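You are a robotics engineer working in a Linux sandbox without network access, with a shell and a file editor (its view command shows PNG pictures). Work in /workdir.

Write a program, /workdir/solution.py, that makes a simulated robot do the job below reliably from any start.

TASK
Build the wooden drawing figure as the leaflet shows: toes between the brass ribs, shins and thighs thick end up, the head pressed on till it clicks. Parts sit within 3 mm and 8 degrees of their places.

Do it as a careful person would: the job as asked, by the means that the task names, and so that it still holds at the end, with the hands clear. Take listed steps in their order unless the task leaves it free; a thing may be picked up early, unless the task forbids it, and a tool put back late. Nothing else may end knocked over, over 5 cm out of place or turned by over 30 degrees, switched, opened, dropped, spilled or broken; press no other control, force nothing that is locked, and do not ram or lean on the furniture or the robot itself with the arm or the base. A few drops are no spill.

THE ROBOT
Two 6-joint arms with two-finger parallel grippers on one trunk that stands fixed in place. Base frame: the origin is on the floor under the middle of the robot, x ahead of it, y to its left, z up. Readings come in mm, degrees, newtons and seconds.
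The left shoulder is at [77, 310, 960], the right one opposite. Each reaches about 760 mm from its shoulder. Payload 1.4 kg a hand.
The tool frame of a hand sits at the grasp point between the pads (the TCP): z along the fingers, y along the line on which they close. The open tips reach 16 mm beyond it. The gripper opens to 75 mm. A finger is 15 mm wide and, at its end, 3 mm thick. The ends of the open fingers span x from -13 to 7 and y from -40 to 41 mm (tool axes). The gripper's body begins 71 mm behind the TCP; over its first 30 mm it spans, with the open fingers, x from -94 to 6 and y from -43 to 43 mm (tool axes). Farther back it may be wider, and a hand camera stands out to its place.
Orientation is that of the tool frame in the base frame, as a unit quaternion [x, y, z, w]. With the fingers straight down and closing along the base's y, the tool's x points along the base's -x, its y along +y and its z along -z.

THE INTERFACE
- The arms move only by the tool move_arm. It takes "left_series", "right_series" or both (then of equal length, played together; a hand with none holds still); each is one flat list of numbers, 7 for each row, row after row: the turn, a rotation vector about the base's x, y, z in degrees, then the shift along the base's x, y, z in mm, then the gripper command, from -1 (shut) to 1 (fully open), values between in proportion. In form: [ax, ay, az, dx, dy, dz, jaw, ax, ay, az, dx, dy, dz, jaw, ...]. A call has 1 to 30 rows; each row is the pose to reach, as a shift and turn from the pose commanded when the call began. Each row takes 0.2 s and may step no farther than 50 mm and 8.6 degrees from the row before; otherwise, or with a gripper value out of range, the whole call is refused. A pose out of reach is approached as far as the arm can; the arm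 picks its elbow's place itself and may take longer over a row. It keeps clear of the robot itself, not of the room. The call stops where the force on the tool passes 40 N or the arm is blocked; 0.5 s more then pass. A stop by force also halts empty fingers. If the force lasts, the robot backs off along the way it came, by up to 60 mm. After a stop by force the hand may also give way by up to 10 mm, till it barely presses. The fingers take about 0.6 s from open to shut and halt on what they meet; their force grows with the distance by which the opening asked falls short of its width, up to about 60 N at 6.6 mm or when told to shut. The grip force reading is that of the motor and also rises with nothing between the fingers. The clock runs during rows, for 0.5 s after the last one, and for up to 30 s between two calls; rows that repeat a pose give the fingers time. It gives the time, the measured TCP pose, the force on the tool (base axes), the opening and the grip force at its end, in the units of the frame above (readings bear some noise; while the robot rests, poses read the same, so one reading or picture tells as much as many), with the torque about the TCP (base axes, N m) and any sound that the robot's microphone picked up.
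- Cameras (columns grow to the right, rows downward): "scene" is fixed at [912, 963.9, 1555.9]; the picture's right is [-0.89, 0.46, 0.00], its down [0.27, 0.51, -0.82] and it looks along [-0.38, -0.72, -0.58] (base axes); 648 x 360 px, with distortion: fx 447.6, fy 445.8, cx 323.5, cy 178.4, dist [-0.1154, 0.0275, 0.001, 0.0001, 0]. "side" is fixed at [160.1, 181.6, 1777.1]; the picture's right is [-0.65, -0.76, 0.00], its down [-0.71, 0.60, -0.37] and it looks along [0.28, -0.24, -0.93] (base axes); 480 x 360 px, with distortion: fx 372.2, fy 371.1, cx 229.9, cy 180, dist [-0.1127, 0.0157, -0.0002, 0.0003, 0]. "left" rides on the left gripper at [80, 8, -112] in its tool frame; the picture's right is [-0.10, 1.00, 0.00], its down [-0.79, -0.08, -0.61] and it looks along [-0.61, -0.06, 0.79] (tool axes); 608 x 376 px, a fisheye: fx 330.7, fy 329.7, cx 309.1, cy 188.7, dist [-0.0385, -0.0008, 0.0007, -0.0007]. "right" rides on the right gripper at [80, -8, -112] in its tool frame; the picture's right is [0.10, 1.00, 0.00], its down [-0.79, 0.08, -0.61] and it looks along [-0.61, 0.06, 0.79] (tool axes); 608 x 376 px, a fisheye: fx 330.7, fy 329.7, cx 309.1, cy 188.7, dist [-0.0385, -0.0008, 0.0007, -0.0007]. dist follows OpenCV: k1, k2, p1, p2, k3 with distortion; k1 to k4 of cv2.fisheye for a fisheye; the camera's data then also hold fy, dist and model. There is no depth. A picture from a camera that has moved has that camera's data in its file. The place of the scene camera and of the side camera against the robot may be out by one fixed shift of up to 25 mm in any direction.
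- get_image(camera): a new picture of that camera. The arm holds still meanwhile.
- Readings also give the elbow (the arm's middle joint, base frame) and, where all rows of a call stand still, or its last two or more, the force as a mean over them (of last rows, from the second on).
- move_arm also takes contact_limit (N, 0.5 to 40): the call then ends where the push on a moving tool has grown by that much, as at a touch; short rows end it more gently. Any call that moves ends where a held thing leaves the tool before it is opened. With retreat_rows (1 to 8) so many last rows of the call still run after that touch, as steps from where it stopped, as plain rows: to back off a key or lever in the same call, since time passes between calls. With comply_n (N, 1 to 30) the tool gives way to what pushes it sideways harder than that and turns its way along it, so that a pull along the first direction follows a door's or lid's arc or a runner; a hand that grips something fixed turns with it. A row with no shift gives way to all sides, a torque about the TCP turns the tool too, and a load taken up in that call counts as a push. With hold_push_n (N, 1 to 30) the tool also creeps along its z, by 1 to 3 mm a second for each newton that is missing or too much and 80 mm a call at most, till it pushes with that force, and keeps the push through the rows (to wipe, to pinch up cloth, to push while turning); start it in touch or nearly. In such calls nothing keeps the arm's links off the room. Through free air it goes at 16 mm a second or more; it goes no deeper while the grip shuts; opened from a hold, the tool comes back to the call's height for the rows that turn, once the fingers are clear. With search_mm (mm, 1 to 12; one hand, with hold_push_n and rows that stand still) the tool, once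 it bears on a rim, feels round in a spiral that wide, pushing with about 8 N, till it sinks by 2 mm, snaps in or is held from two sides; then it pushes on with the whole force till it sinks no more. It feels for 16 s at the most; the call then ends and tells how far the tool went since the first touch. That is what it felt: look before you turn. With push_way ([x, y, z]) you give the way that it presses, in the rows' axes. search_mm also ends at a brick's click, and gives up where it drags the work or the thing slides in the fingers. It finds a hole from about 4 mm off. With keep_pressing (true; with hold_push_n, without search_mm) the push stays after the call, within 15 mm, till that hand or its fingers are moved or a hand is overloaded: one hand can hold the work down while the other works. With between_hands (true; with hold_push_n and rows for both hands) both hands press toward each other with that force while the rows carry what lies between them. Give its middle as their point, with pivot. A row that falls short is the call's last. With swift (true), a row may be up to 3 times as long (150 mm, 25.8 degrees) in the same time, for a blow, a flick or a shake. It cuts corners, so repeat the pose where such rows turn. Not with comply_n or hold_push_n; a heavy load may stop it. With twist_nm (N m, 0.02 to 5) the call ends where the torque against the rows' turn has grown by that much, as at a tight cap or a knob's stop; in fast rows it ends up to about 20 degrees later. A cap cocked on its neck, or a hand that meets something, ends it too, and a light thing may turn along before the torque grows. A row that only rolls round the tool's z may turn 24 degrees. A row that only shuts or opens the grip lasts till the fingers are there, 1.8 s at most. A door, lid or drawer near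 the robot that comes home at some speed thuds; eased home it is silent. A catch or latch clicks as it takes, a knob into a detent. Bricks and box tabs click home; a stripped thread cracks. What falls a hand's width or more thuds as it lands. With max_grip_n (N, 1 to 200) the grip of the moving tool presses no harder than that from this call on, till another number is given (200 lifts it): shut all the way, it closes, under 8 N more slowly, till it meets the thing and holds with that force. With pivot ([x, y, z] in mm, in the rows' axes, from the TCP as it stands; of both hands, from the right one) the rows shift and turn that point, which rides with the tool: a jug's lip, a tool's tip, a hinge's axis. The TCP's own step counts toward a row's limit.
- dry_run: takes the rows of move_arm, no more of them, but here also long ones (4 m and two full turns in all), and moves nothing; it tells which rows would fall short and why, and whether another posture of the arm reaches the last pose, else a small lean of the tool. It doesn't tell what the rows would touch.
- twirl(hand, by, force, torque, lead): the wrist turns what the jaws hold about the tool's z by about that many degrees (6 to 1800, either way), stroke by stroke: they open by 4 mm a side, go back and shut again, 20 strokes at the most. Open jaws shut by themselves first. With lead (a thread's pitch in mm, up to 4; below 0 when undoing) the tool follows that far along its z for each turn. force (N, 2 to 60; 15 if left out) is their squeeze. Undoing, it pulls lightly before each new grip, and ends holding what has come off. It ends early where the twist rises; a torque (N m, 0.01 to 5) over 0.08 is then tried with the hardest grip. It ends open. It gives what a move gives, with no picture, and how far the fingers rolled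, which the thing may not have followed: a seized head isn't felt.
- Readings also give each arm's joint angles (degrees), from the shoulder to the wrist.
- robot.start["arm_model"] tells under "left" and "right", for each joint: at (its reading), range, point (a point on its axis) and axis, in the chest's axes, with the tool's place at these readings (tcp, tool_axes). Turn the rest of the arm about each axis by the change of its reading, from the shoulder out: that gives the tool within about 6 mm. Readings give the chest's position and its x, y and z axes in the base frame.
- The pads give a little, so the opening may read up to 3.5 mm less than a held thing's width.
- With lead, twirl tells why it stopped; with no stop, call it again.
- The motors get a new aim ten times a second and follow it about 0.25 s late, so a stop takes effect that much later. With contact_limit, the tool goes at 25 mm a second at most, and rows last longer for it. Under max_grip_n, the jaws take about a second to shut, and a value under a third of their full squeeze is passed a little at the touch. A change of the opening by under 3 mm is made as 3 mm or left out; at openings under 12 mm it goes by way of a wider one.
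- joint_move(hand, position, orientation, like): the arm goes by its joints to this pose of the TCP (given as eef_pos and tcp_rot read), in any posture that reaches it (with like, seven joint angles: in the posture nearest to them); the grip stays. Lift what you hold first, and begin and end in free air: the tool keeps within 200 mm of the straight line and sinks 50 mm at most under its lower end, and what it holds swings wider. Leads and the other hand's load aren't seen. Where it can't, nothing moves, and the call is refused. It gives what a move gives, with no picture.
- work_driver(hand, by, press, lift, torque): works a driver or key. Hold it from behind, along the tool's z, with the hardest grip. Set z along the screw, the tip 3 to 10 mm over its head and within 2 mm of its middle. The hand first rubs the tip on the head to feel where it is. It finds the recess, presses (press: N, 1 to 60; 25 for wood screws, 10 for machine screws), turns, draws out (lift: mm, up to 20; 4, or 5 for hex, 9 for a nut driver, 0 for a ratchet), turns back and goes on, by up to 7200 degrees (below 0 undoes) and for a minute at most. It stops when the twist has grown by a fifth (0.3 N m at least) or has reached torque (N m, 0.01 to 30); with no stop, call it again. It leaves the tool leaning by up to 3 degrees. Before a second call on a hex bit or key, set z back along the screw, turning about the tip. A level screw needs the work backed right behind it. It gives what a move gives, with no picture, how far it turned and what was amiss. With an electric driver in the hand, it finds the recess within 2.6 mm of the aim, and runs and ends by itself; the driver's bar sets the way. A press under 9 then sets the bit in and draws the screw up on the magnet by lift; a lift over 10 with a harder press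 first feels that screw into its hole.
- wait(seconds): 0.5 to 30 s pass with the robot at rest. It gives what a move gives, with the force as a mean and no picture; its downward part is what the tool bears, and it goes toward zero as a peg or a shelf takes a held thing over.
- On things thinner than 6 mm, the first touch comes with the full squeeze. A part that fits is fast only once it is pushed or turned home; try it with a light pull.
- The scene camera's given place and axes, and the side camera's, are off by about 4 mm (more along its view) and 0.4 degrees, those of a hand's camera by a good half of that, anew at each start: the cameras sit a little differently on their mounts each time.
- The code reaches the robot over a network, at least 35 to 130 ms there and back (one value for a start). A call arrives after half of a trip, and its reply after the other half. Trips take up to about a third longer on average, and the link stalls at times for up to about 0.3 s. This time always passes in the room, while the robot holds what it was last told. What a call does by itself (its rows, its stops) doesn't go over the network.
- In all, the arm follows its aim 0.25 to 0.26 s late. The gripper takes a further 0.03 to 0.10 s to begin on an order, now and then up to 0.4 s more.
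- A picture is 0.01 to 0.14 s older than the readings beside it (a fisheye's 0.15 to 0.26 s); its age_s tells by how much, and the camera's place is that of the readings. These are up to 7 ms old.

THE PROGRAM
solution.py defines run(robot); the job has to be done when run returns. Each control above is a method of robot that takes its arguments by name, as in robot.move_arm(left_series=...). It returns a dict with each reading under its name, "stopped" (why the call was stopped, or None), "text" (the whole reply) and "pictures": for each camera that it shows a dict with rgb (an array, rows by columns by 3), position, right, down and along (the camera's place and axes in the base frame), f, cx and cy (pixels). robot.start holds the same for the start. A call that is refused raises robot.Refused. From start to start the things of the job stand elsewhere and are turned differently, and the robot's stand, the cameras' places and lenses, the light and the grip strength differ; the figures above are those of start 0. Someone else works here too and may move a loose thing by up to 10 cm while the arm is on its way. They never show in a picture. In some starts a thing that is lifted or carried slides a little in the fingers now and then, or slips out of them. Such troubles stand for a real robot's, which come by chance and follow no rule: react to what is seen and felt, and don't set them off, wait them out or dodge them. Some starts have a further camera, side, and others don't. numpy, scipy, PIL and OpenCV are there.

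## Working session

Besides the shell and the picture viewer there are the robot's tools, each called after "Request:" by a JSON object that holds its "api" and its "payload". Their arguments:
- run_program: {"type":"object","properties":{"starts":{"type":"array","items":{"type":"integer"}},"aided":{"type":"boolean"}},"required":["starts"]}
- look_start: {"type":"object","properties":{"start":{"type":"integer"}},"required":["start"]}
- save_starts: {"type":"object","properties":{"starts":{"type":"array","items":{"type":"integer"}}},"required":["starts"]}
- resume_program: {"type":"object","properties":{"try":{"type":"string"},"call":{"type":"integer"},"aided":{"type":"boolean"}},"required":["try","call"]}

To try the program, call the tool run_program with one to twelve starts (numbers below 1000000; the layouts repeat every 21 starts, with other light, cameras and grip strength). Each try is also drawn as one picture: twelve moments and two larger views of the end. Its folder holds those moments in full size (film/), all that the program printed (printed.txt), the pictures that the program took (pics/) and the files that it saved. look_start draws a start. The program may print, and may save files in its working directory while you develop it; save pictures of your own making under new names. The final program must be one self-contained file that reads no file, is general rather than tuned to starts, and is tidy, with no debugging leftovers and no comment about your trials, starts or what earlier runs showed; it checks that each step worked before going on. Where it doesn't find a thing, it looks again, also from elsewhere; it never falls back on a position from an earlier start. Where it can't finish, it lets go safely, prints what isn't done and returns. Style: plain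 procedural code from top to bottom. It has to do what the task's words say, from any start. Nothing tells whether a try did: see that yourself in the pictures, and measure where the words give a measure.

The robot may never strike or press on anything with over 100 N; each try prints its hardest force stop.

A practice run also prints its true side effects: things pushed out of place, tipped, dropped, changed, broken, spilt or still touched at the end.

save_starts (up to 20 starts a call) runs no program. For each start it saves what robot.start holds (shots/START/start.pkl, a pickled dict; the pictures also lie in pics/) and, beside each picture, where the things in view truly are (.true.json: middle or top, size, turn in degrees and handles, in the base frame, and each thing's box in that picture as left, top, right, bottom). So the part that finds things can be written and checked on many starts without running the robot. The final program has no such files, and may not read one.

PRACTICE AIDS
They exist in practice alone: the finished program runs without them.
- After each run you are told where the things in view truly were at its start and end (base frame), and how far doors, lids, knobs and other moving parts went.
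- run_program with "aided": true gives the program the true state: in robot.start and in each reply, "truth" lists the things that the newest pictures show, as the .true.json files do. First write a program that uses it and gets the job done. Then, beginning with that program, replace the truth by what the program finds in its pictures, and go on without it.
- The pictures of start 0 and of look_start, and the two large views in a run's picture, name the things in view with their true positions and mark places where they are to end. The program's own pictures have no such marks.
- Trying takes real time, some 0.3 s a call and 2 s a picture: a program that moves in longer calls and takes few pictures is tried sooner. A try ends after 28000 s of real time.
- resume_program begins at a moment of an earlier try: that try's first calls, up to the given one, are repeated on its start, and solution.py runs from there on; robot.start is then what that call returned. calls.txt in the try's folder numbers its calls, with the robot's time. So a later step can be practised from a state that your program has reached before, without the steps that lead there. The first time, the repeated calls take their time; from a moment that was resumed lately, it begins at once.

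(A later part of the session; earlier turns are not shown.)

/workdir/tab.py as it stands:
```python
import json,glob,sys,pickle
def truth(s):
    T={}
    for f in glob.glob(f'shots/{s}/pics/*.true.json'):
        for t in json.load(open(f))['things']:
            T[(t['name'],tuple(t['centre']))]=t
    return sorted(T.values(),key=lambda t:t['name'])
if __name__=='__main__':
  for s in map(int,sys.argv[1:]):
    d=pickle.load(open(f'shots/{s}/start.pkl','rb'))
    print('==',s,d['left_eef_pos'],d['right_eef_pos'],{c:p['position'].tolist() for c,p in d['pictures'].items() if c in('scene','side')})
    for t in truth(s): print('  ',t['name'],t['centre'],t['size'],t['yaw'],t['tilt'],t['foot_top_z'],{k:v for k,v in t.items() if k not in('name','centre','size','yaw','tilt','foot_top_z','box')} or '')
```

```bash
cd /workdir; cat > tab2.py <<'E'
from tab import *
ab={'figure stand':'ST','large waist ball':'W','small joint ball':'b','wooden arm':'A','wooden chest':'C','wooden foot':'F','wooden pelvis':'P','wooden shin':'s','wooden thigh':'t'}
for s in map(int,sys.argv[1:]):
    d=pickle.load(open(f'shots/{s}/start.pkl','rb'))
    print('==',s,list(d['pictures']), ' '.join(f"{ab.get(t['name'],t['name'])}({t['centre'][0]:.0f},{t['centre'][1]:.0f},{t['centre'][2]:.0f};y{t['yaw']:.0f}"+(f" T{t['tilt']}" if t['tilt'] and ab.get(t['name'])!='A' else '')+')' for t in truth(s)))
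E
python3 tab2.py $(seq 6 23)
```

```text
== 6 ['scene', 'right', 'left', 'side'] ST(477,-118,817;y-63) W(483,-406,747;y129) b(433,224,745;y-169) b(480,286,736;y-27) b(538,149,745;y-113) b(586,276,736;y-118) A(552,-485,811;y-98) A(559,-431,811;y82) C(337,-382,759;y116) F(337,-35,738;y-122) F(346,205,738;y97) P(335,-184,781;y-76) s(410,85,759;y-90) s(480,205,759;y-90) t(550,85,766;y-90) t(429,136,766;y31)
== 7 ['scene', 'right', 'left', 'side'] ST(548,-24,817;y-74) W(391,-217,738;y84) b(396,297,736;y-39) b(412,32,736;y-106) b(381,219,736;y-12) b(548,247,745;y158) A(608,-350,811;y-86) A(604,-295,811;y94) C(508,-208,768;y-16) F(540,420,738;y108) F(619,366,738;y63) P(547,-306,790;y40) s(478,171,759;y-90) s(548,291,759;y-90) t(599,180,766;y54) t(466,243,766;y-40)
== 8 ['scene', 'right', 'left', 'side'] ST(473,-105,817;y0) W(472,-303,747;y-145) b(318,28,736;y80) b(380,-165,736;y21) b(403,-206,736;y170) b(619,145,736;y179) A(560,-431,811;y-94) A(564,-376,811;y86) C(341,-403,746;y80 T83) F(387,260,742;y-88 T43) F(334,-132,738;y-10) P(335,-292,781;y-58) s(408,95,759;y-91) s(481,214,759;y-91) t(548,92,766;y-91) t(409,155,766;y-91)
== 9 ['scene', 'right', 'left', 'side'] ST(452,-96,817;y-80) W(414,-255,747;y122) b(343,-40,736;y17) b(273,263,736;y146) b(539,178,745;y-99) b(443,372,736;y-9) A(490,-382,811;y-90) A(490,-328,811;y90) C(512,-515,759;y109) F(314,-133,738;y145) F(497,47,747;y37) P(433,-393,790;y155) s(360,135,759;y-90) s(444,229,759;y111) t(500,135,766;y-90) t(360,195,766;y-90)
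== 10 ['scene', 'right', 'left', 'side'] ST(504,-62,817;y86) W(369,-350,743;y66 T99) b(633,-30,736;y-106) b(492,65,745;y-65) b(602,344,736;y-68) b(584,300,736;y-139) A(549,-434,811;y-98) A(556,-380,811;y82) C(347,-442,759;y-62) F(319,6,738;y-14) F(528,335,738;y147) P(375,-182,781;y10) s(410,135,759;y-90) s(466,264,759;y-81) t(550,135,766;y-90) t(410,195,766;y-90)
== 11 ['scene', 'right', 'left', 'side'] ST(482,-18,817;y14) W(276,-272,738;y163) b(291,316,736;y56) b(512,101,745;y156) b(386,382,736;y5) b(262,258,736;y14) A(501,-318,811;y-89) A(499,-264,811;y91) C(414,-487,759;y161) F(284,-4,738;y73) F(382,102,747;y168) P(378,-245,790;y-163) s(368,197,759;y70) s(446,304,759;y-85) t(525,190,766;y-85) t(381,238,766;y-85)
== 12 ['scene', 'right', 'left', 'side'] ST(470,-29,817;y85) W(579,-198,747;y50) b(407,178,739;y-180 T122) b(371,22,736;y-56) b(388,358,736;y166) b(594,50,736;y-125) A(622,-331,811;y-90) A(622,-276,811;y90) C(483,-495,759;y172) F(529,416,738;y-174) F(510,217,747;y-2) P(372,-260,739;y-111 T98) s(460,185,759;y-90) s(530,305,759;y-90) t(596,169,766;y44) t(460,245,766;y-90)
== 13 ['scene', 'right', 'left', 'side'] ST(598,48,817;y-98) W(577,-316,743;y-24 T35) b(404,7,736;y-33) b(436,251,745;y50) b(386,142,736;y108) b(649,191,745;y29) A(544,-237,811;y-94) A(547,-183,811;y86) C(469,-123,768;y-83) F(466,492,738;y166) F(521,322,747;y-67) P(475,92,781;y47) s(469,267,759;y-86) s(520,407,759;y-32) t(603,294,766;y28) t(465,327,766;y-86)
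== 14 ['scene', 'right', 'left', 'side'] ST(467,22,817;y-89) W(584,-438,738;y-104) b(332,259,736;y117) b(381,388,745;y99) b(328,159,736;y113) b(340,61,736;y-128) A(540,-282,811;y-90) A(540,-228,811;y90) C(463,-428,759;y-164) F(434,377,747;y114) F(601,117,738;y4) P(331,-196,781;y-146) s(410,235,759;y-90) s(480,355,759;y-90) t(537,237,766;y-11) t(410,295,766;y-90)
== 15 ['scene', 'right', 'left', 'side'] ST(494,-53,817;y-176) W(435,-182,738;y56) b(516,330,736;y-24) b(382,62,736;y138) b(624,337,736;y-138) b(375,287,736;y-36) A(590,-383,811;y-90) A(590,-328,811;y90) C(618,-503,759;y72) F(373,-110,738;y170) F(466,324,738;y-44) P(450,-312,790;y89) s(460,135,759;y-90) s(530,255,759;y-90) t(591,126,766;y-137) t(460,195,766;y-90)
== 16 ['scene', 'right', 'left', 'side'] ST(504,-40,817;y2) W(435,-447,747;y-8) b(397,92,745;y54) b(423,386,736;y-9) b(442,223,745;y-168) b(552,214,736;y-102) A(520,-372,811;y-83) A(514,-318,811;y97) C(377,-234,768;y-23) F(269,273,738;y-24) F(554,94,738;y-156) P(266,-275,781;y-166) s(347,182,759;y-89) s(416,303,759;y-89) t(487,183,766;y-89) t(346,242,766;y-89)
== 17 ['scene', 'right', 'left', 'side'] ST(462,15,817;y109) W(343,72,738;y-79) b(537,155,745;y-4) b(598,291,745;y-138) b(314,166,736;y163) b(468,436,736;y-100) A(545,-283,811;y-92) A(547,-228,811;y88) C(390,-328,768;y-89) F(330,-94,738;y-95) F(551,442,738;y-110) P(428,-432,781;y-180) s(420,234,759;y-92) s(498,326,759;y167) t(553,243,766;y-124) t(422,294,766;y-92)
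== 18 ['scene', 'right', 'left', 'side'] ST(542,196,817;y77) W(532,-256,738;y112) b(367,299,736;y159) b(586,324,745;y42) b(403,228,736;y40) b(672,176,736;y7) A(594,-125,811;y-94) A(597,-70,811;y86) C(504,-23,768;y107) F(426,578,738;y128) F(603,628,738;y134) P(397,129,781;y68) s(460,385,759;y-90) s(531,469,759;y52) t(600,385,766;y-90) t(460,445,766;y-90)
== 19 ['scene', 'right', 'left', 'side'] ST(475,68,817;y-22) W(583,-347,738;y-76) b(724,96,736;y-57) b(417,477,736;y-64) b(479,477,736;y51) b(586,368,745;y38) A(590,-233,811;y-90) A(590,-178,811;y90) C(401,-241,759;y-51) F(480,206,747;y-164) F(367,225,738;y-149) P(660,136,781;y-83) s(460,285,759;y-90) s(543,393,759;y-151) t(621,274,766;y179) t(448,349,766;y8)
== 20 ['scene', 'right', 'left', 'side'] ST(505,33,817;y-84) W(444,-291,747;y60) b(608,-7,736;y162) b(350,76,736;y-27) b(381,31,736;y-171) b(576,414,736;y12) A(540,-283,811;y-90) A(540,-228,811;y90) C(559,-400,759;y165) F(434,122,739;y86 T92) F(601,320,744;y-137 T19) P(336,-313,781;y134) s(425,220,759;y-104) s(487,370,759;y32) t(550,235,766;y-90) t(410,295,766;y-90)
== 21 ['scene', 'right', 'left', 'side'] ST(477,-92,817;y173) W(618,-309,738;y-3) b(588,-62,736;y114) b(315,256,736;y-68) b(608,188,739;y90 T80) b(373,282,745;y104) A(540,-382,811;y-90) A(540,-328,811;y90) C(326,-220,759;y-98) F(366,7,738;y-91) F(474,66,745;y129 T33) P(341,-372,781;y-31) s(419,159,759;y-81) s(470,288,759;y-81) t(545,168,766;y40) t(410,218,766;y-81)
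== 22 ['scene', 'right', 'left', 'side'] ST(495,15,817;y-167) W(551,-305,742;y-100 T29) b(336,108,736;y77) b(554,239,739;y85 T100) b(354,32,736;y119) b(291,216,736;y42) A(490,-283,811;y-90) A(490,-228,811;y90) C(289,-323,759;y-119) F(549,304,743;y155 T28) F(480,445,738;y67) P(367,-442,781;y148) s(373,252,759;y-145) s(430,352,759;y-90) t(500,232,766;y-90) t(360,292,766;y-90)
== 23 ['scene', 'right', 'left', 'side'] ST(517,-97,817;y175) W(336,-350,738;y144 T180) b(524,307,736;y97) b(565,135,745;y-166) b(627,271,736;y25) b(368,169,736;y-141) A(536,-454,811;y-98) A(543,-399,811;y82) C(462,-320,768;y101) F(404,-133,738;y150) F(606,197,747;y51) P(442,-200,781;y-2) s(460,85,759;y-90) s(528,193,759;y28) t(600,85,766;y-90) t(460,145,766;y-90)
```

```bash
cd /workdir; mkdir -p dev; cat > dev/base.py <<'E'
import numpy as np, cv2, pickle, time
from scipy.spatial.transform import Rotation as Rot
DOWN=np.diag([-1.,1,-1])
def rz(a): return Rot.from_euler('z',a,degrees=True).as_matrix()
def ry(a): return Rot.from_euler('y',a,degrees=True).as_matrix()
def rx(a): return Rot.from_euler('x',a,degrees=True).as_matrix()
LOG=[]
class S: pass
def init(robot):
    S.robot=robot; S.last=robot.start; S.cmd={}; S.jaw={}
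    for h in('left','right'):
        S.cmd[h]=(np.array(robot.start[h+'_eef_pos'],float),Rot.from_quat(robot.start[h+'_tcp_rot']).as_matrix()); S.jaw[h]=1.
    LOG.append(('start',robot.start))
def rows_to(h,p,R,jaw,step=30,hold=0):
    p0,R0=S.cmd[h]; d=np.array(p)-p0; w=Rot.from_matrix(R@R0.T).as_rotvec(degrees=True)
    n=int(max(1,np.ceil(np.linalg.norm(d)/step),np.ceil(np.linalg.norm(w)/8)))
    return [list(w*t)+list(d*t)+[jaw] for t in list(np.arange(1,n+1)/n)+[1]*hold]
def go(h,p,R=None,jaw=None,step=30,hold=0,**kw):
    if R is None: R=S.cmd[h][1]
    if jaw is not None: S.jaw[h]=jaw
    rows=rows_to(h,p,R,S.jaw[h],step,hold)
    t=time.time()
    r=S.robot.move_arm(**{h+'_series':[float(v) for x in rows for v in x]},**kw)
    S.cmd[h]=(np.array(p,float),R); S.last=r
    Rm=Rot.from_quat(r[h+'_tcp_rot']).as_matrix()
    print('go',h,np.round(p,1),'err',np.round(np.array(r[h+'_eef_pos'])-p,1),np.round(Rot.from_matrix(Rm@R.T).as_rotvec(degrees=True),1),'F',r[h+'_force'],'w',r[h+'_width'],r['stopped'],'t',r['clock'],list(r['pictures']),round(time.time()-t,1))
    LOG.append(('go',h,p,R,r)); return r
def pic(c):
    r=S.robot.get_image(camera=c); LOG.append(('pic',c,r,S.last)); return r
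def save(): pickle.dump(LOG,open('log.pkl','wb'))
E
cat dev/base.py > solution.py; cat >> solution.py <<'E'
def run(robot):
    init(robot)
    r=go('left',[480,250,1050],DOWN); print(r['text'])
    r=pic('left'); print(r['text'], r.keys())
    # leaflet
    for y in (330,200,80):
        go('left',[590,y,1010],ry(-55)@DOWN); pic('left')
    for y in (330,200,80):
        go('left',[600,y,950],ry(-55)@DOWN); pic('left')
    go('left',[450,200,1000],DOWN)
    go('left',[430,159,830]); pic('left')
    go('left',[400,159,900])
    go('left',[400,7,830]); pic('left')
    go('left',[380,7,780]); pic('left')
    go('left',[380,7,960]);
    go('left',[477,-92,960]); pic('left')
    go('left',[477,-92,930]); pic('left')
    go('left',[477,-92,1000]);
    go('left',[300,400,1000]);
    go('right',[360,-372,900],DOWN); pic('right')
    go('right',[350,-221,900]); go('right',[345,-221,830]); pic('right')
    go('right',[400,-300,950]); go('right',[540,-355,930]); pic('right')
    go('right',[540,-355,980]); go('right',[540,-200,980]); go('right',[545,-190,820]); pic('right')
    go('right',[545,-190,1000]); go('right',[380,-92,1000]); go('right',[400,-92,900],ry(-20)@DOWN); pic('right')
    save()
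E
```

```text
(no output)
```

Request:
{"api": "run_program", "payload": {"starts": [0], "aided": true}}

```text
start 0: the program ran to its end; ended at 48 s after 45 calls; force stops 0; side effects: none; picture: runs/004_start0/film.png
truly, at the start (base frame, mm): figure stand middle [477.0, -92.0, 817.0], turned 173.0 degrees; wooden foot middle [366.0, 7.0, 738.0], turned -91.0 degrees; wooden foot middle [474.0, 65.0, 745.0], turned 129.0 degrees; wooden shin middle [419.0, 159.0, 759.0], turned -81.0 degrees; wooden shin middle [470.0, 288.0, 759.0], turned -81.0 degrees; small joint ball middle [588.0, -62.0, 736.0], turned 114.0 degrees; small joint ball middle [315.0, 256.0, 736.0], turned -68.0 degrees; wooden thigh middle [545.0, 168.0, 766.0], turned 40.0 degrees; wooden thigh middle [410.0, 218.0, 766.0], turned -81.0 degrees; small joint ball middle [608.0, 188.0, 739.0], turned 90.0 degrees; small joint ball middle [374.0, 282.0, 745.0], turned 104.0 degrees; wooden pelvis middle [341.0, -372.0, 781.0], turned -31.0 degrees; large waist ball middle [618.0, -309.0, 738.0], turned -3.0 degrees; wooden chest middle [325.0, -221.0, 759.0], turned -98.0 degrees; wooden arm middle [540.0, -383.0, 811.0], turned -90.0 degrees; wooden arm middle [540.0, -328.0, 811.0], turned 90.0 degrees
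truly, at the end (base frame, mm): figure stand middle [477.0, -92.0, 817.0], turned 173.0 degrees; wooden foot middle [366.0, 7.0, 738.0], turned -91.0 degrees; wooden foot middle [474.0, 65.0, 745.0], turned 129.0 degrees; wooden shin middle [419.0, 159.0, 759.0], turned -81.0 degrees; wooden shin middle [470.0, 288.0, 759.0], turned -81.0 degrees; small joint ball middle [588.0, -62.0, 736.0], turned 114.0 degrees; small joint ball middle [315.0, 256.0, 736.0], turned -68.0 degrees; wooden thigh middle [545.0, 168.0, 766.0], turned 40.0 degrees; wooden thigh middle [410.0, 218.0, 766.0], turned -81.0 degrees; small joint ball middle [608.0, 188.0, 739.0], turned 90.0 degrees; small joint ball middle [374.0, 282.0, 745.0], turned 104.0 degrees; wooden pelvis middle [341.0, -372.0, 781.0], turned -31.0 degrees; large waist ball middle [618.0, -309.0, 738.0], turned -3.0 degrees; wooden chest middle [325.0, -221.0, 759.0], turned -98.0 degrees; wooden arm middle [540.0, -383.0, 811.0], turned -90.0 degrees; wooden arm middle [540.0, -328.0, 811.0], turned 90.0 degrees
8.4] [0.2 0.8 0.2] F [3.0, 1.3, 0.8] w 74.9 None t 10.9 [] 0.5
go left [600  80 950] err [-140.5  131.7  -22. ] [ 0.2 -0.5  0.2] F [-4.6, 2.1, -1.3] w 74.9 None t 12.3 [] 0.4
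go left [ 450  200 1000] err [-139.2  131.8  -22.5] [ 1.1 -0.5  0.3] F [-5.5, -1.7, -2.8] w 74.9 None t 14.4 [] 0.5
go left [430 159 830] err [-134.   135.9  -20.1] [ 1.  -0.8  0.1] F [-1.9, 1.6, 1.0] w 74.9 None t 16.2 [] 0.5
go left [400 159 900] err [-139.8  135.3  -28.3] [1.  0.7 0.1] F [1.2, 1.7, -4.0] w 74.9 None t 17.5 [] 0.4
go left [400   7 830] err [-139.7  134.7  -22.8] [0.7 0.3 0.2] F [-4.2, 4.1, 1.4] w 74.9 None t 19.3 [] 0.5
go left [380   7 780] err [-133.   128.6  -20. ] [ 0.1 -0.5  0.2] F [0.3, 1.5, 3.2] w 74.9 None t 20.3 [] 0.3
go left [380   7 960] err [-137.4  133.2  -29.6] [1.  0.8 0.1] F [0.3, 0.7, -4.2] w 74.9 None t 22.2 [] 0.5
go left [477 -92 960] err [-138.2  133.   -20.7] [-0.1 -0.5  0.1] F [-6.7, 6.1, -3.0] w 74.9 None t 23.8 [] 0.7
go left [477 -92 930] err [-135.6  130.   -16.3] [-0.1 -0.6  0.1] F [1.0, -0.2, 2.2] w 74.9 None t 24.7 [] 0.3
go left [ 477  -92 1000] err [-137.5  131.8  -21. ] [-0.1 -0.5  0.1] F [-7.0, 6.3, -5.0] w 74.9 None t 25.9 [] 0.4
go left [ 300  400 1000] err [-140.7  128.4  -24.2] [0.6 0.7 0.3] F [-1.7, -3.6, -2.0] w 74.9 None t 30.1 [] 1.3
go right [ 360 -372  900] err [-5.7  0.5  2.2] [-0.1  0.6  0.3] F [-6.9, 1.5, -0.5] w 74.9 None t 31.9 [] 0.8
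go right [ 350 -221  900] err [-5.7 -1.2 -0.4] [0.  0.9 0.3] F [-5.3, -0.7, -1.7] w 74.9 None t 33.8 [] 0.6
go right [ 345 -221  830] err [ 0.3 -0.3  5.6] [ 0.3 -0.3  0.3] F [0.6, 0.1, 2.3] w 74.9 None t 35.0 [] 0.4
go right [ 400 -300  950] err [-0.8  2.   0.6] [ 0.  -0.7 -0.1] F [-8.4, 0.8, -3.2] w 74.9 None t 36.8 [] 0.6
go right [ 540 -355  930] err [-52.6  21.9  10.8] [-0.1 -0.9  0. ] F [-14.1, 0.7, -4.2] w 74.9 None t 38.2 [] 0.7
go right [ 540 -355  980] err [-52.9  21.6 -38. ] [-0.1 -0.9 -0.1] F [5.4, 0.8, 0.9] w 74.9 None t 39.1 [] 0.3
go right [ 540 -200  980] err [-53.5 -30.7 -36. ] [ 0.3 -1.6  0.2] F [6.9, 1.1, 3.2] w 74.9 None t 40.7 [] 0.5
go right [ 545 -190  820] err [-52.4 -32.1 -34.6] [ 0.3 -1.3  0.2] F [0.2, 0.3, 2.2] w 74.9 None t 42.5 [] 0.5
go right [ 545 -190 1000] err [-54.1 -32.2 -63.8] [ 0.5 -1.5  0.2] F [-3.8, -0.9, -1.8] w 74.9 None t 44.4 [] 0.6
go right [ 380  -92 1000] err [-56.4 -33.  -68.2] [0.2 0.3 0.3] F [5.9, 1.8, 1.9] w 74.9 None t 46.3 [] 0.6
go right [400 -92 900] err [-57.2 -34.4 -65. ] [-0.  -0.3  0.1] F [2.1, 0.5, 0.8] w 74.9 None t 47.7 [] 0.4
```

```bash
cd /workdir; ls runs/004_start0 runs/004_start0/pics | head -60; head -c 3500 runs/004_start0/printed.txt; head -20 runs/004_start0/calls.txt | cut -c1-300
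```

```text
runs/004_start0:
calls.txt
film
film.png
log.pkl
pics
printed.txt
solution.py

runs/004_start0/pics:
000_left.json
000_left.png
000_right.json
000_right.png
000_scene.json
000_scene.png
000_side.json
000_side.png
002_left.json
002_left.png
004_left.json
004_left.png
007_left.json
007_left.png
009_left.json
009_left.png
011_left.json
011_left.png
014_left.json
014_left.png
016_left.json
016_left.png
020_left.json
020_left.png
023_left.json
023_left.png
025_left.json
025_left.png
029_left.json
029_left.png
031_left.json
031_left.png
036_right.json
036_right.png
039_right.json
039_right.png
043_right.json
043_right.png
048_right.json
048_right.png
053_right.json
053_right.png
go left [ 480  250 1050] err [-136.7  134.2  -24.5] [ 0.7 -0.8  0. ] F [-4.7, -0.3, -3.0] w 74.9 None t 1.4 [] 0.5
clock: 1.4
left_eef_pos: [343.3, 384.2, 1025.5]
left_tcp_rot: [0.0, 1.0, 0.006, 0.007]
left_force: [-4.7, -0.3, -3.0]
left_ft_torque: [0.02, -0.06, -0.04]
left_width: 74.9
left_finger_force: 0.1
left_joint angles: [-14.2, 14.7, 0.0, 77.4, 87.0, 90.5, -14.1]
left_elbow: [144.1, 320.9, 1215.0]
left hand out of reach, approached as far as the arm can: row 4 (row 4: joint 4 at its end (1 is at the shoulder); short by 17.0 mm and 0.0 degrees)
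right_eef_pos: [251.7, -475.1, 965.9]
right_tcp_rot: [0.002, 1.0, -0.005, -0.003]
right_force: [-0.2, -0.5, -0.5]
right_ft_torque: [0.03, -0.02, 0.03]
right_width: 74.9
right_finger_force: 0.0
right_joint angles: [-36.2, 4.8, 0.0, 102.9, 72.4, 90.7, -36.0]
right_elbow: [94.0, -325.0, 1222.9]
left joints allow a turn about the tool's z of: [110.0, -140.0]
chest position: [-0.0, -0.0, 960.0]
chest axes: [[1.0, 0.0, 0.0], [0.0, 1.0, 0.0], [0.0, 0.0, 1.0]]
taken dict_keys(['stopped', 'text', 'taken', 'truth', 'pictures'])
go left [ 590  330 1010] err [-135.5  131.9  -26.5] [0.6 0.4 0.3] F [6.0, 3.8, 1.5] w 74.9 None t 3.5 [] 0.6
go left [ 590  200 1010] err [-136.2  131.8  -27.5] [0.2 0.7 0.4] F [5.3, 2.1, 2.1] w 74.9 None t 5.2 [] 0.5
go left [ 590   80 1010] err [-140.7  133.8  -26.2] [ 0.2 -0.3  0.4] F [-1.6, 2.4, -1.8] w 74.9 None t 6.7 [] 0.5
go left [600 330 950] err [-143.6  128.7  -26.1] [-0.1  0.7  1. ] F [-3.9, -3.2, 0.3] w 74.9 None t 9.2 [] 0.8
go left [600 200 950] err [-138.3  132.7  -28.4] [0.2 0.8 0.2] F [3.0, 1.3, 0.8] w 74.9 None t 10.9 [] 0.5
go left [600  80 950] err [-140.5  131.7  -22. ] [ 0.2 -0.5  0.2] F [-4.6, 2.1, -1.3] w 74.9 None t 12.3 [] 0.4
go left [ 450  200 1000] err [-139.2  131.8  -22.5] [ 1.1 -0.5  0.3] F [-5.5, -1.7, -2.8] w 74.9 None t 14.4 [] 0.5
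go left [430 159 830] err [-134.   135.9  -20.1] [ 1.  -0.8  0.1] F [-1.9, 1.6, 1.0] w 74.9 None t 16.2 [] 0.5
go left [400 159 900] err [-139.8  135.3  -28.3] [1.  0.7 0.1] F [1.2, 1.7, -4.0] w 74.9 None t 17.5 [] 0.4
go left [400   7 830] err [-139.7  134.7  -22.8] [0.7 0.3 0.2] F [-4.2, 4.1, 1.4] w 74.9 None t 19.3 [] 0.5
go left [380   7 780] err [-133.   128.6  -20. ] [ 0.1 -0.5  0.2] F [0.3, 1.5, 3.2] w 74.9 None t 20.3 [] 0.3
go left [380   7 960] err [-137.4  133.2  -29.6] [1.  0.8 0.1] F [0.3, 0.7, -4.2] w 74.9 None t 22.2 [] 0.5
go left [477 -92 960] err [-138.2  133.   -20.7] [-0.1 -0.5  0.1] F [-6.7, 6.1, -3.0] w 74.9 None t 23.8 [] 0.7
go left [477 -92 930] err [-135.6  130.   -16.3] [-0.1 -0.6  0.1] F [1.0, -0.2, 2.2] w 74.9 None t 24.7 [] 0.3
go left [ 477  -92 1000] err [-137.5  131.8  -21. ] [-0.1 -0.5  0.1] F [-7.0, 6.3, -5.0] w 74.9 None t 25.9 [] 0.4
go left [ 300  400 1000] err [-140.7  128.4  -24.2] [0.6 0.7 0.3] F [-1.7, -3.6, -2.0] w 74.9 None t 30.1 [] 1.3
go right [ 360 -372  900] err [-5.7  0.5  2.2] [-0.1  0.6  0.3] F [-6.9, 1.5, -0.5] w 74.9 None t 31.9 [] 0.8
go right [ 350 -221  900] err [-5.7 -1.2 -0.4] [0.  0.9 0.3] F [-5.3, -0.7, -1.7] w 74.9 None t 33.8 [] 0.6
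go right [ 345 -221  830] err [ 0.3 -0.3  5.6] [ 0.3 -0.3  0.3] F [0.6, 0.1, 2.3] w 74.9 None t 35.0 [] 0.4
go right [ 400 -300  950] err [-0.8  2.   0.6] [ 0.  -0.7 -0.1] F [-8.4, 0.8, -3.2] w 74.9 None t 36.8 [] 0.6
go right [ 540 -355  930] err [-52.6  21.9  10.8] [-0.1 -0.9  0. ] F [-14.1, 0.7, -4.2] w 74.9 None t 38.2 [] 0.7
go right [ 540 -355  980] err [-52.9  21.6 -38. ] [-0.1 -0.9 -0.1] F [5.4, 0.8, 0.9] w 74.9 Non1 1.4 s move_arm
2 1.5 s get_image
3 3.5 s move_arm
4 3.6 s get_image
5 5.2 s move_arm
6 5.3 s get_image
7 6.7 s move_arm
8 6.8 s get_image
9 9.2 s move_arm
10 9.3 s get_image
11 10.9 s move_arm
12 10.9 s get_image
13 12.3 s move_arm
14 12.4 s get_image
15 14.4 s move_arm
16 16.2 s move_arm
17 16.3 s get_image
18 17.5 s move_arm
19 19.3 s move_arm
20 19.3 s get_image
```

```bash
cd /workdir; cat > dev/kin.py <<'E'
import numpy as np
from scipy.spatial.transform import Rotation as Rot
IDX=[0,1,3,4,5,6]
def rodr(a,t):
    K=np.array([[0,-a[2],a[1]],[a[2],0,-a[0]],[-a[1],a[0],0]]); return np.eye(3)+np.sin(t)*K+(1-np.cos(t))*K@K
def arm(start,h):
    m=start['arm_model'][h]; C=np.array(start['chest axes']).T; c=np.array(start['chest position'])
    ax=np.array(m['axis'])[IDX]@C.T
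    return dict(at=np.array(m['at'])[IDX],rng=np.array(m['range'])[IDX],pt=np.array(m['point'])[IDX]@C.T+c,ax=ax/np.linalg.norm(ax,axis=1)[:,None],tcp=C@np.array(m['tcp'])+c,R=Rot.from_matrix(C@np.array(m['tool_axes']).T).as_matrix())
def fk(A,q,jac=False):
    R=np.eye(3); t=np.zeros(3); P=[];Z=[]
    for i in range(6):
        P.append(R@A['pt'][i]+t); Z.append(R@A['ax'][i])
        Q=rodr(A['ax'][i],np.radians(q[i]-A['at'][i])); t=t+R@(A['pt'][i]-Q@A['pt'][i]); R=R@Q
    p=R@A['tcp']+t
    if jac:
        Z=np.array(Z); P=np.array(P)
        return p,R@A['R'],np.vstack([np.cross(Z,p-P).T,Z.T])*np.pi/180,P
    return p,R@A['R']
def ik(A,p,R,q0):
    q=np.array(q0,float); W=np.array([1,1,1,200,200,200.])
    for it in range(40):
        pp,RR,J,_=fk(A,q,True); e=np.r_[p-pp,Rot.from_matrix(R@RR.T).as_rotvec()]*W
        if np.abs(e).max()<0.02: return q
        J=J*W[:,None]; dq=np.linalg.solve(J.T@J+0.01*np.eye(6),J.T@e); q+=dq*min(1,25/np.abs(dq).max())
    return None
def margin(A,q): return -99 if q is None else min((q-A['rng'][:,0]).min(),(A['rng'][:,1]-q).min())
E
cat > dev/t1.py <<'E'
import pickle,sys; sys.path.insert(0,'dev')
from kin import *; from base import *
np.set_printoptions(precision=2,suppress=True,linewidth=200)
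L=pickle.load(open('runs/004_start0/log.pkl','rb')); st=L[0][1]
for h in('left','right'):
    A=arm(st,h)
    for e in L:
        if e[0]=='go' and e[1]==h:
            r=e[4]; q=np.array(r[h+'_joint angles'])[IDX]; p,R=fk(A,q)
            print(h,q,p-r[h+'_eef_pos'],Rot.from_matrix(R@Rot.from_quat(r[h+'_tcp_rot']).as_matrix().T).as_rotvec(degrees=True))
A=arm(st,'left')
print('max z by pitch, radius from the base axis (60,300)')
for pitch in (0,10,20,30,45,60,90):
    out=[]
    for rad in range(200,801,50):
        zs=[z for z in range(730,1200,10) if margin(A,ik(A,np.array([60+rad,300,z]),ry(-pitch)@DOWN,[0,30,90,50,90,0]))>2]
        out.append(f'{rad}:{min(zs)}-{max(zs)}' if zs else f'{rad}:-')
    print(pitch,' '.join(out))
E
python3 dev/t1.py
```

```text
left [-14.2  14.7  77.4  87.   90.5 -14.1] [-0.04 -0.16 -0.  ] [0.01 0.06 0.08]
left [-29.4   0.9 117.   11.1  67.  -18.3] [-0.08  0.06  0.04] [-0.01  0.02 -0.01]
left [ -6.2  -8.3 126.5   7.7  85.4  -3.6] [-0.1   0.11 -0.48] [ 0.02  0.03 -0.02]
left [ 17.5  -7.1 125.5   7.7 104.6  10.2] [-0.04 -0.67 -0.17] [-0.03  0.05 -0.14]
left [-28.7   6.  125.9  -2.7  67.8 -17. ] [-0.03 -0.05 -0.1 ] [-0.    0.08  0.  ]
left [ -6.2  -0.9 134.6  -7.8  85.4  -3.6] [0.22 0.1  0.16] [ 0.07 -0.07  0.13]
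left [ 17.2   0.1 132.7  -7.  104.4  10. ] [ 0.14 -0.06 -0.23] [-0.02  0.06  0.04]
left [ -5.6   4.7 100.2  74.5  91.1  -5.3] [-0.09 -0.08 -0.03] [ 0.   -0.03 -0.06]
left [  1.7  14.4 130.2  34.6  91.1   1.8] [-0.13 -0.22 -0.  ] [ 0.04 -0.03 -0.03]
left [  2.    0.3 129.9  50.5  91.    2.1] [ 0.13 -0.12  0.26] [-0.01 -0.02 -0.04]
left [ 33.2  18.1 126.2  36.4  90.4  33.3] [-0.37 -0.13 -0.18] [ 0.03  0.03 -0.15]
left [ 35.6  24.2 132.   23.4  90.3  35.8] [ 0.13 -0.27  0.2 ] [-0.11 -0.03 -0.05]
left [ 35.4   3.4 112.6  65.2  90.3  35.5] [-0.2  -0.22  0.05] [-0.09  0.01 -0.04]
left [38.8 31.9 72.8 74.8 90.3 39. ] [ 0.19  0.08 -0.04] [ 0.03 -0.11  0.07]
left [38.9 33.1 76.7 69.6 90.3 39.1] [0.03 0.18 0.13] [-0.03 -0.07  0.07]
left [38.9 33.1 61.9 84.6 90.3 39. ] [ 0.08 -0.05 -0.11] [ 0.1  -0.03 -0.03]
left [-57.4  -0.6 106.3  74.2  90.9 -57.2] [ 0.03  0.04 -0.08] [-0.01  0.02 -0.16]
right [-11.8  18.8 100.6  61.2  90.2 -12.1] [-0.4  -0.06 -0.17] [ 0.05  0.07 -0.07]
right [ 13.3  17.5 102.9  60.5  89.8  12.9] [-0.25 -0.06  0.31] [-0.01  0.01  0.02]
right [ 13.4  22.1 112.2  45.2  89.8  13.1] [-0.07  0.01  0.14] [-0.04 -0.09 -0.07]
right [ 0.3 24.2 81.7 73.4 90.   0.3] [-0.07 -0.13 -0.14] [ 0.   -0.    0.08]
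right [-4.  50.  41.8 87.3 90.1 -4. ] [ 0.1  -0.34  0.07] [-0.05  0.04 -0.03]
right [-4.  49.9 41.8 87.4 90.  -3.9] [ 0.04  0.35 -0.36] [ 0.05  0.03 -0.02]
right [ 8.3 50.2 40.7 87.5 89.9  8.1] [-0.11 -0.7  -0.43] [-0.02  0.04 -0.06]
right [ 9.2 55.9 66.7 56.1 89.8  9. ] [-0.2  -0.47 -0.17] [ 0.06  0.02 -0.06]
right [ 9.3 52.3 38.7 87.5 89.8  9.1] [-0.17  0.21 -0.52] [-0.02  0.05 -0.06]
right [29.5 18.9 93.5 67.8 89.6 29.2] [-0.03  0.03 -0.03] [ 0.02  0.04 -0.08]
right [ 33.1  14.4 122.7  25.8 100.9  31.3] [-0.21 -0.22  0.04] [-0.08  0.1  -0.  ]
max z by pitch, radius from the base axis (60,300)
0 200:730-1020 250:730-1020 300:730-1010 350:730-990 400:730-950 450:730-900 500:- 550:- 600:- 650:- 700:- 750:- 800:-
10 200:730-1050 250:730-1060 300:730-1060 350:730-1040 400:730-1020 450:730-970 500:730-900 550:- 600:- 650:- 700:- 750:- 800:-
20 200:730-1090 250:730-1100 300:730-1100 350:730-1090 400:730-1070 450:730-1040 500:730-990 550:730-880 600:- 650:- 700:- 750:- 800:-
30 200:730-1130 250:730-1150 300:730-1150 350:730-1140 400:730-1130 450:730-1100 500:730-1050 550:730-980 600:730-860 650:- 700:- 750:- 800:-
45 200:850-1190 250:730-1190 300:730-1190 350:730-1190 400:730-1190 450:730-1180 500:730-1140 550:730-1090 600:730-1020 650:730-910 700:- 750:- 800:-
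60 200:900-1190 250:890-1190 300:780-1190 350:740-1190 400:730-1190 450:730-1190 500:730-1190 550:730-1180 600:730-1130 650:730-1060 700:730-950 750:- 800:-
90 200:1090-1190 250:1010-1190 300:1010-1190 350:950-1190 400:940-1190 450:920-1190 500:890-1190 550:840-1190 600:730-1190 650:730-1190 700:730-1180 750:760-1070 800:-
```

```bash
cd /workdir; cat > dev/expl.py <<'E'
BASE={'left':np.array([60,300.]),'right':np.array([60,-300.])}
def ori(h,p,pitch,yaw=None):
    if yaw is None: d=np.array(p[:2])-BASE[h]; yaw=np.degrees(np.arctan2(d[1],d[0]))
    return rz(yaw)@ry(-pitch)@DOWN
def g(h,p,pitch,yaw=None,**kw):
    R=ori(h,p,pitch,yaw); A=arm(S.robot.start,h); q0=np.array(S.last[h+'_joint angles'])[IDX]
    p0,R0=S.cmd[h]; w=Rot.from_matrix(R@R0.T).as_rotvec()
    for t in np.linspace(0.1,1,10):
        q0=ik(A,p0+(np.array(p)-p0)*t,Rot.from_rotvec(w*t).as_matrix()@R0,q0)
        if margin(A,q0)<0.5: print('UNREACHABLE',h,p,pitch,t); return None
    return go(h,p,R,**kw)
E
cat dev/base.py dev/kin.py dev/expl.py > solution.py; cat >> solution.py <<'E'
def run(robot):
    init(robot)
    g('left',[400,350,1000],30)
    for y in (330,200,80):
        g('left',[610,y,1000],45,0); pic('left')
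    for y in (80,200,330):
        g('left',[620,y,930],45,0); pic('left')
    g('left',[450,200,950],30)
    g('left',[430,159,830],0); pic('left')
    g('left',[400,159,900],20)
    g('left',[380,0,830],10); pic('left')
    g('left',[372,0,770],10); pic('left')
    g('left',[380,7,960],30);
    g('left',[477,-92,970],40); pic('left')
    g('left',[477,-92,930],40); pic('left')
    g('left',[477,-92,1000],40);
    g('left',[300,400,1000],20);
    g('right',[360,-372,880],10); pic('right')
    g('right',[350,-221,900],10); g('right',[335,-221,820],10); pic('right')
    g('right',[400,-300,950],30); g('right',[540,-355,920],30); pic('right')
    g('right',[540,-355,920],55); pic('right')
    g('right',[540,-355,980],40); g('right',[500,-180,980],30); g('right',[535,-180,800],20); pic('right')
    g('right',[500,-190,1000],30); g('right',[380,-130,1000],30); g('right',[430,-110,880],20); pic('right')
    g('right',[420,-120,800],20); pic('right')
    save()
E
```

```text
(no output)
```

Request:
{"api": "run_program", "payload": {"starts": [0], "aided": true}}

```text
start 0: the program ran to its end; ended at 52 s after 48 calls; force stops 0; side effects: fig stand is still touched; picture: runs/005_start0/film.png
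truly, at the start (base frame, mm): figure stand middle [477.0, -92.0, 817.0], turned 173.0 degrees; wooden foot middle [366.0, 7.0, 738.0], turned -91.0 degrees; wooden foot middle [474.0, 65.0, 745.0], turned 129.0 degrees; wooden shin middle [419.0, 159.0, 759.0], turned -81.0 degrees; wooden shin middle [470.0, 288.0, 759.0], turned -81.0 degrees; small joint ball middle [588.0, -62.0, 736.0], turned 114.0 degrees; small joint ball middle [315.0, 256.0, 736.0], turned -68.0 degrees; wooden thigh middle [545.0, 168.0, 766.0], turned 40.0 degrees; wooden thigh middle [410.0, 218.0, 766.0], turned -81.0 degrees; small joint ball middle [608.0, 188.0, 739.0], turned 90.0 degrees; small joint ball middle [374.0, 282.0, 745.0], turned 104.0 degrees; wooden pelvis middle [341.0, -372.0, 781.0], turned -31.0 degrees; large waist ball middle [618.0, -309.0, 738.0], turned -3.0 degrees; wooden chest middle [325.0, -221.0, 759.0], turned -98.0 degrees; wooden arm middle [540.0, -383.0, 811.0], turned -90.0 degrees; wooden arm middle [540.0, -328.0, 811.0], turned 90.0 degrees
truly, at the end (base frame, mm): figure stand middle [477.0, -92.0, 817.0], turned 173.0 degrees; wooden foot middle [366.0, 7.0, 738.0], turned -91.0 degrees; wooden foot middle [474.0, 65.0, 745.0], turned 129.0 degrees; wooden shin middle [419.0, 159.0, 759.0], turned -81.0 degrees; wooden shin middle [470.0, 288.0, 759.0], turned -81.0 degrees; small joint ball middle [588.0, -62.0, 736.0], turned 114.0 degrees; small joint ball middle [315.0, 256.0, 736.0], turned -68.0 degrees; wooden thigh middle [545.0, 168.0, 766.0], turned 40.0 degrees; wooden thigh middle [410.0, 218.0, 766.0], turned -81.0 degrees; small joint ball middle [608.0, 188.0, 739.0], turned 90.0 degrees; small joint ball middle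 [374.0, 282.0, 745.0], turned 104.0 degrees; wooden pelvis middle [341.0, -372.0, 781.0], turned -31.0 degrees; large waist ball middle [618.0, -309.0, 738.0], turned -3.0 degrees; wooden chest middle [325.0, -221.0, 759.0], turned -98.0 degrees; wooden arm middle [540.0, -383.0, 811.0], turned -90.0 degrees; wooden arm middle [540.0, -328.0, 811.0], turned 90.0 degrees
-0.4, 0.0] w 74.9 None t 11.7 [] 0.5
go left [450 200 950] err [ 4.5  0.5 -2.2] [-0.4 -0.1 -0.1] F [-1.2, 0.4, -0.4] w 74.9 None t 14.1 [] 0.7
go left [430 159 830] err [1.1 3.5 3.5] [-0.3 -0.8  0.1] F [-8.3, 3.6, -0.8] w 74.9 None t 15.7 [] 0.5
go left [400 159 900] err [ 1.3  2.6 -1.4] [0.1 0.7 0.1] F [3.5, 0.3, -1.0] w 74.9 None t 17.0 [] 0.4
go left [380   0 830] err [1.8 1.6 3.9] [-0.7 -1.   0.4] F [-6.2, 6.7, 0.4] w 74.9 None t 18.8 [] 0.8
go left [372   0 770] err [ 4.6 -1.5  8.4] [-0.6 -0.7  0.3] F [1.1, 0.2, 1.9] w 74.9 None t 20.1 [] 0.4
go left [380   7 960] err [-2.6  0.1 -9.2] [ 0.7  0.9 -0.3] F [-1.1, 1.1, -3.7] w 74.9 None t 22.1 [] 0.6
go left [477 -92 970] err [-0.9  2.2  7. ] [-0.7 -0.5  0.2] F [-8.8, 8.5, -3.9] w 74.9 None t 23.7 [] 0.7
go left [477 -92 930] err [ 0.3  1.2 10.3] [-0.5 -0.3  0.3] F [1.9, -1.7, 1.9] w 74.9 None t 24.8 [] 0.4
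go left [ 477  -92 1000] err [0.2 0.6 6.7] [-0.7 -0.6  0.2] F [-10.7, 10.1, -7.1] w 74.9 None t 26.2 [] 0.5
go left [ 300  400 1000] err [-1.   0.9 -1.7] [0.3 0.1 0.2] F [-2.3, -1.0, -3.0] w 74.9 None t 30.4 [] 1.5
go right [ 360 -372  880] err [0.2 1.1 5.7] [ 0.3 -0.2  0.3] F [-3.9, 0.0, 1.6] w 74.9 None t 32.2 [] 0.8
go right [ 350 -221  900] err [-1.   0.3 -1.4] [0.5 0.2 0. ] F [-3.6, -0.8, -2.6] w 74.9 None t 34.1 [] 0.6
go right [ 335 -221  820] err [ 0.8 -0.7  5.6] [ 0.4 -0.1 -0.2] F [0.4, -0.2, 2.3] w 74.9 None t 35.2 [] 0.4
go right [ 400 -300  950] err [-0.9  0.6 -6.4] [-0.4  0.6  0.1] F [-2.4, 1.6, -2.9] w 74.9 None t 37.1 [] 0.6
go right [ 540 -355  920] err [-1.4  2.4  3.6] [-0.3 -0.6  0.3] F [-10.2, 0.9, -2.8] w 74.9 None t 39.0 [] 0.8
go right [ 540 -355  920] err [ 0.2  1.4 -5.4] [0.  1.3 0.2] F [8.1, 0.2, -1.2] w 74.9 None t 40.5 [] 0.5
go right [ 540 -355  980] err [0.5 1.5 6.2] [-0.  -1.2  0.1] F [-3.2, 1.2, -2.7] w 74.9 None t 41.6 [] 0.4
go right [ 500 -180  980] err [0.9 0.7 0.9] [ 0.2 -0.5  0.1] F [-2.3, -0.7, -2.0] w 74.9 None t 43.4 [] 0.6
go right [ 535 -180  800] err [-4.4  0.5  4.4] [-0.   0.4  0.3] F [-5.8, 0.2, 2.3] w 74.9 None t 45.3 [] 0.8
go right [ 500 -190 1000] err [ 1.6  0.4 -9.3] [ 0.   0.6 -0.1] F [-2.9, -0.3, -3.5] w 74.9 None t 47.4 [] 0.6
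go right [ 380 -130 1000] err [ 0.8 -0.1 -1.4] [-0.3  0.9  0.3] F [7.1, 2.5, 3.2] w 74.9 None t 49.0 [] 0.5
go right [ 430 -110  880] err [-5.3  0.2  3.4] [-0.2  0.5  0.3] F [-7.4, -2.6, -0.7] w 74.9 None t 50.6 [] 0.7
go right [ 420 -120  800] err [ 3.6  5.6 17.4] [ 0.5 -0.9  0.5] F [-2.6, -0.2, 8.4] w 74.9 None t 51.9 [] 0.4
```

```bash
cd /workdir; cat > dev/mont.py <<'E'
import cv2,numpy as np,sys
def mont(ims,cols,out,labels=None):
    h=max(i.shape[0] for i in ims); w=max(i.shape[1] for i in ims); rows=(len(ims)+cols-1)//cols
    M=np.zeros((rows*h,cols*w,3),np.uint8)
    for k,i in enumerate(ims):
        y,x=k//cols*h,k%cols*w; M[y:y+i.shape[0],x:x+i.shape[1]]=i
        if labels: cv2.putText(M,str(labels[k]),(x+3,y+14),0,0.5,(0,255,255),1)
    cv2.imwrite(out,M)
E
python3 - <<'E'
import sys; sys.path.insert(0,'dev')
from mont import *; import pickle
L=pickle.load(open('runs/005_start0/log.pkl','rb'))
P=[e[2]['pictures'][e[1]]['rgb'][...,::-1] for e in L if e[0]=='pic']
print(len(P))
mont([p[::-1,::-1] for p in P[:6]],3,'pics/a.png',list(range(6)))
mont([p[::-1,::-1] for p in P[6:]],3,'pics/b.png',list(range(6,len(P))))
E
```

```text
18
```

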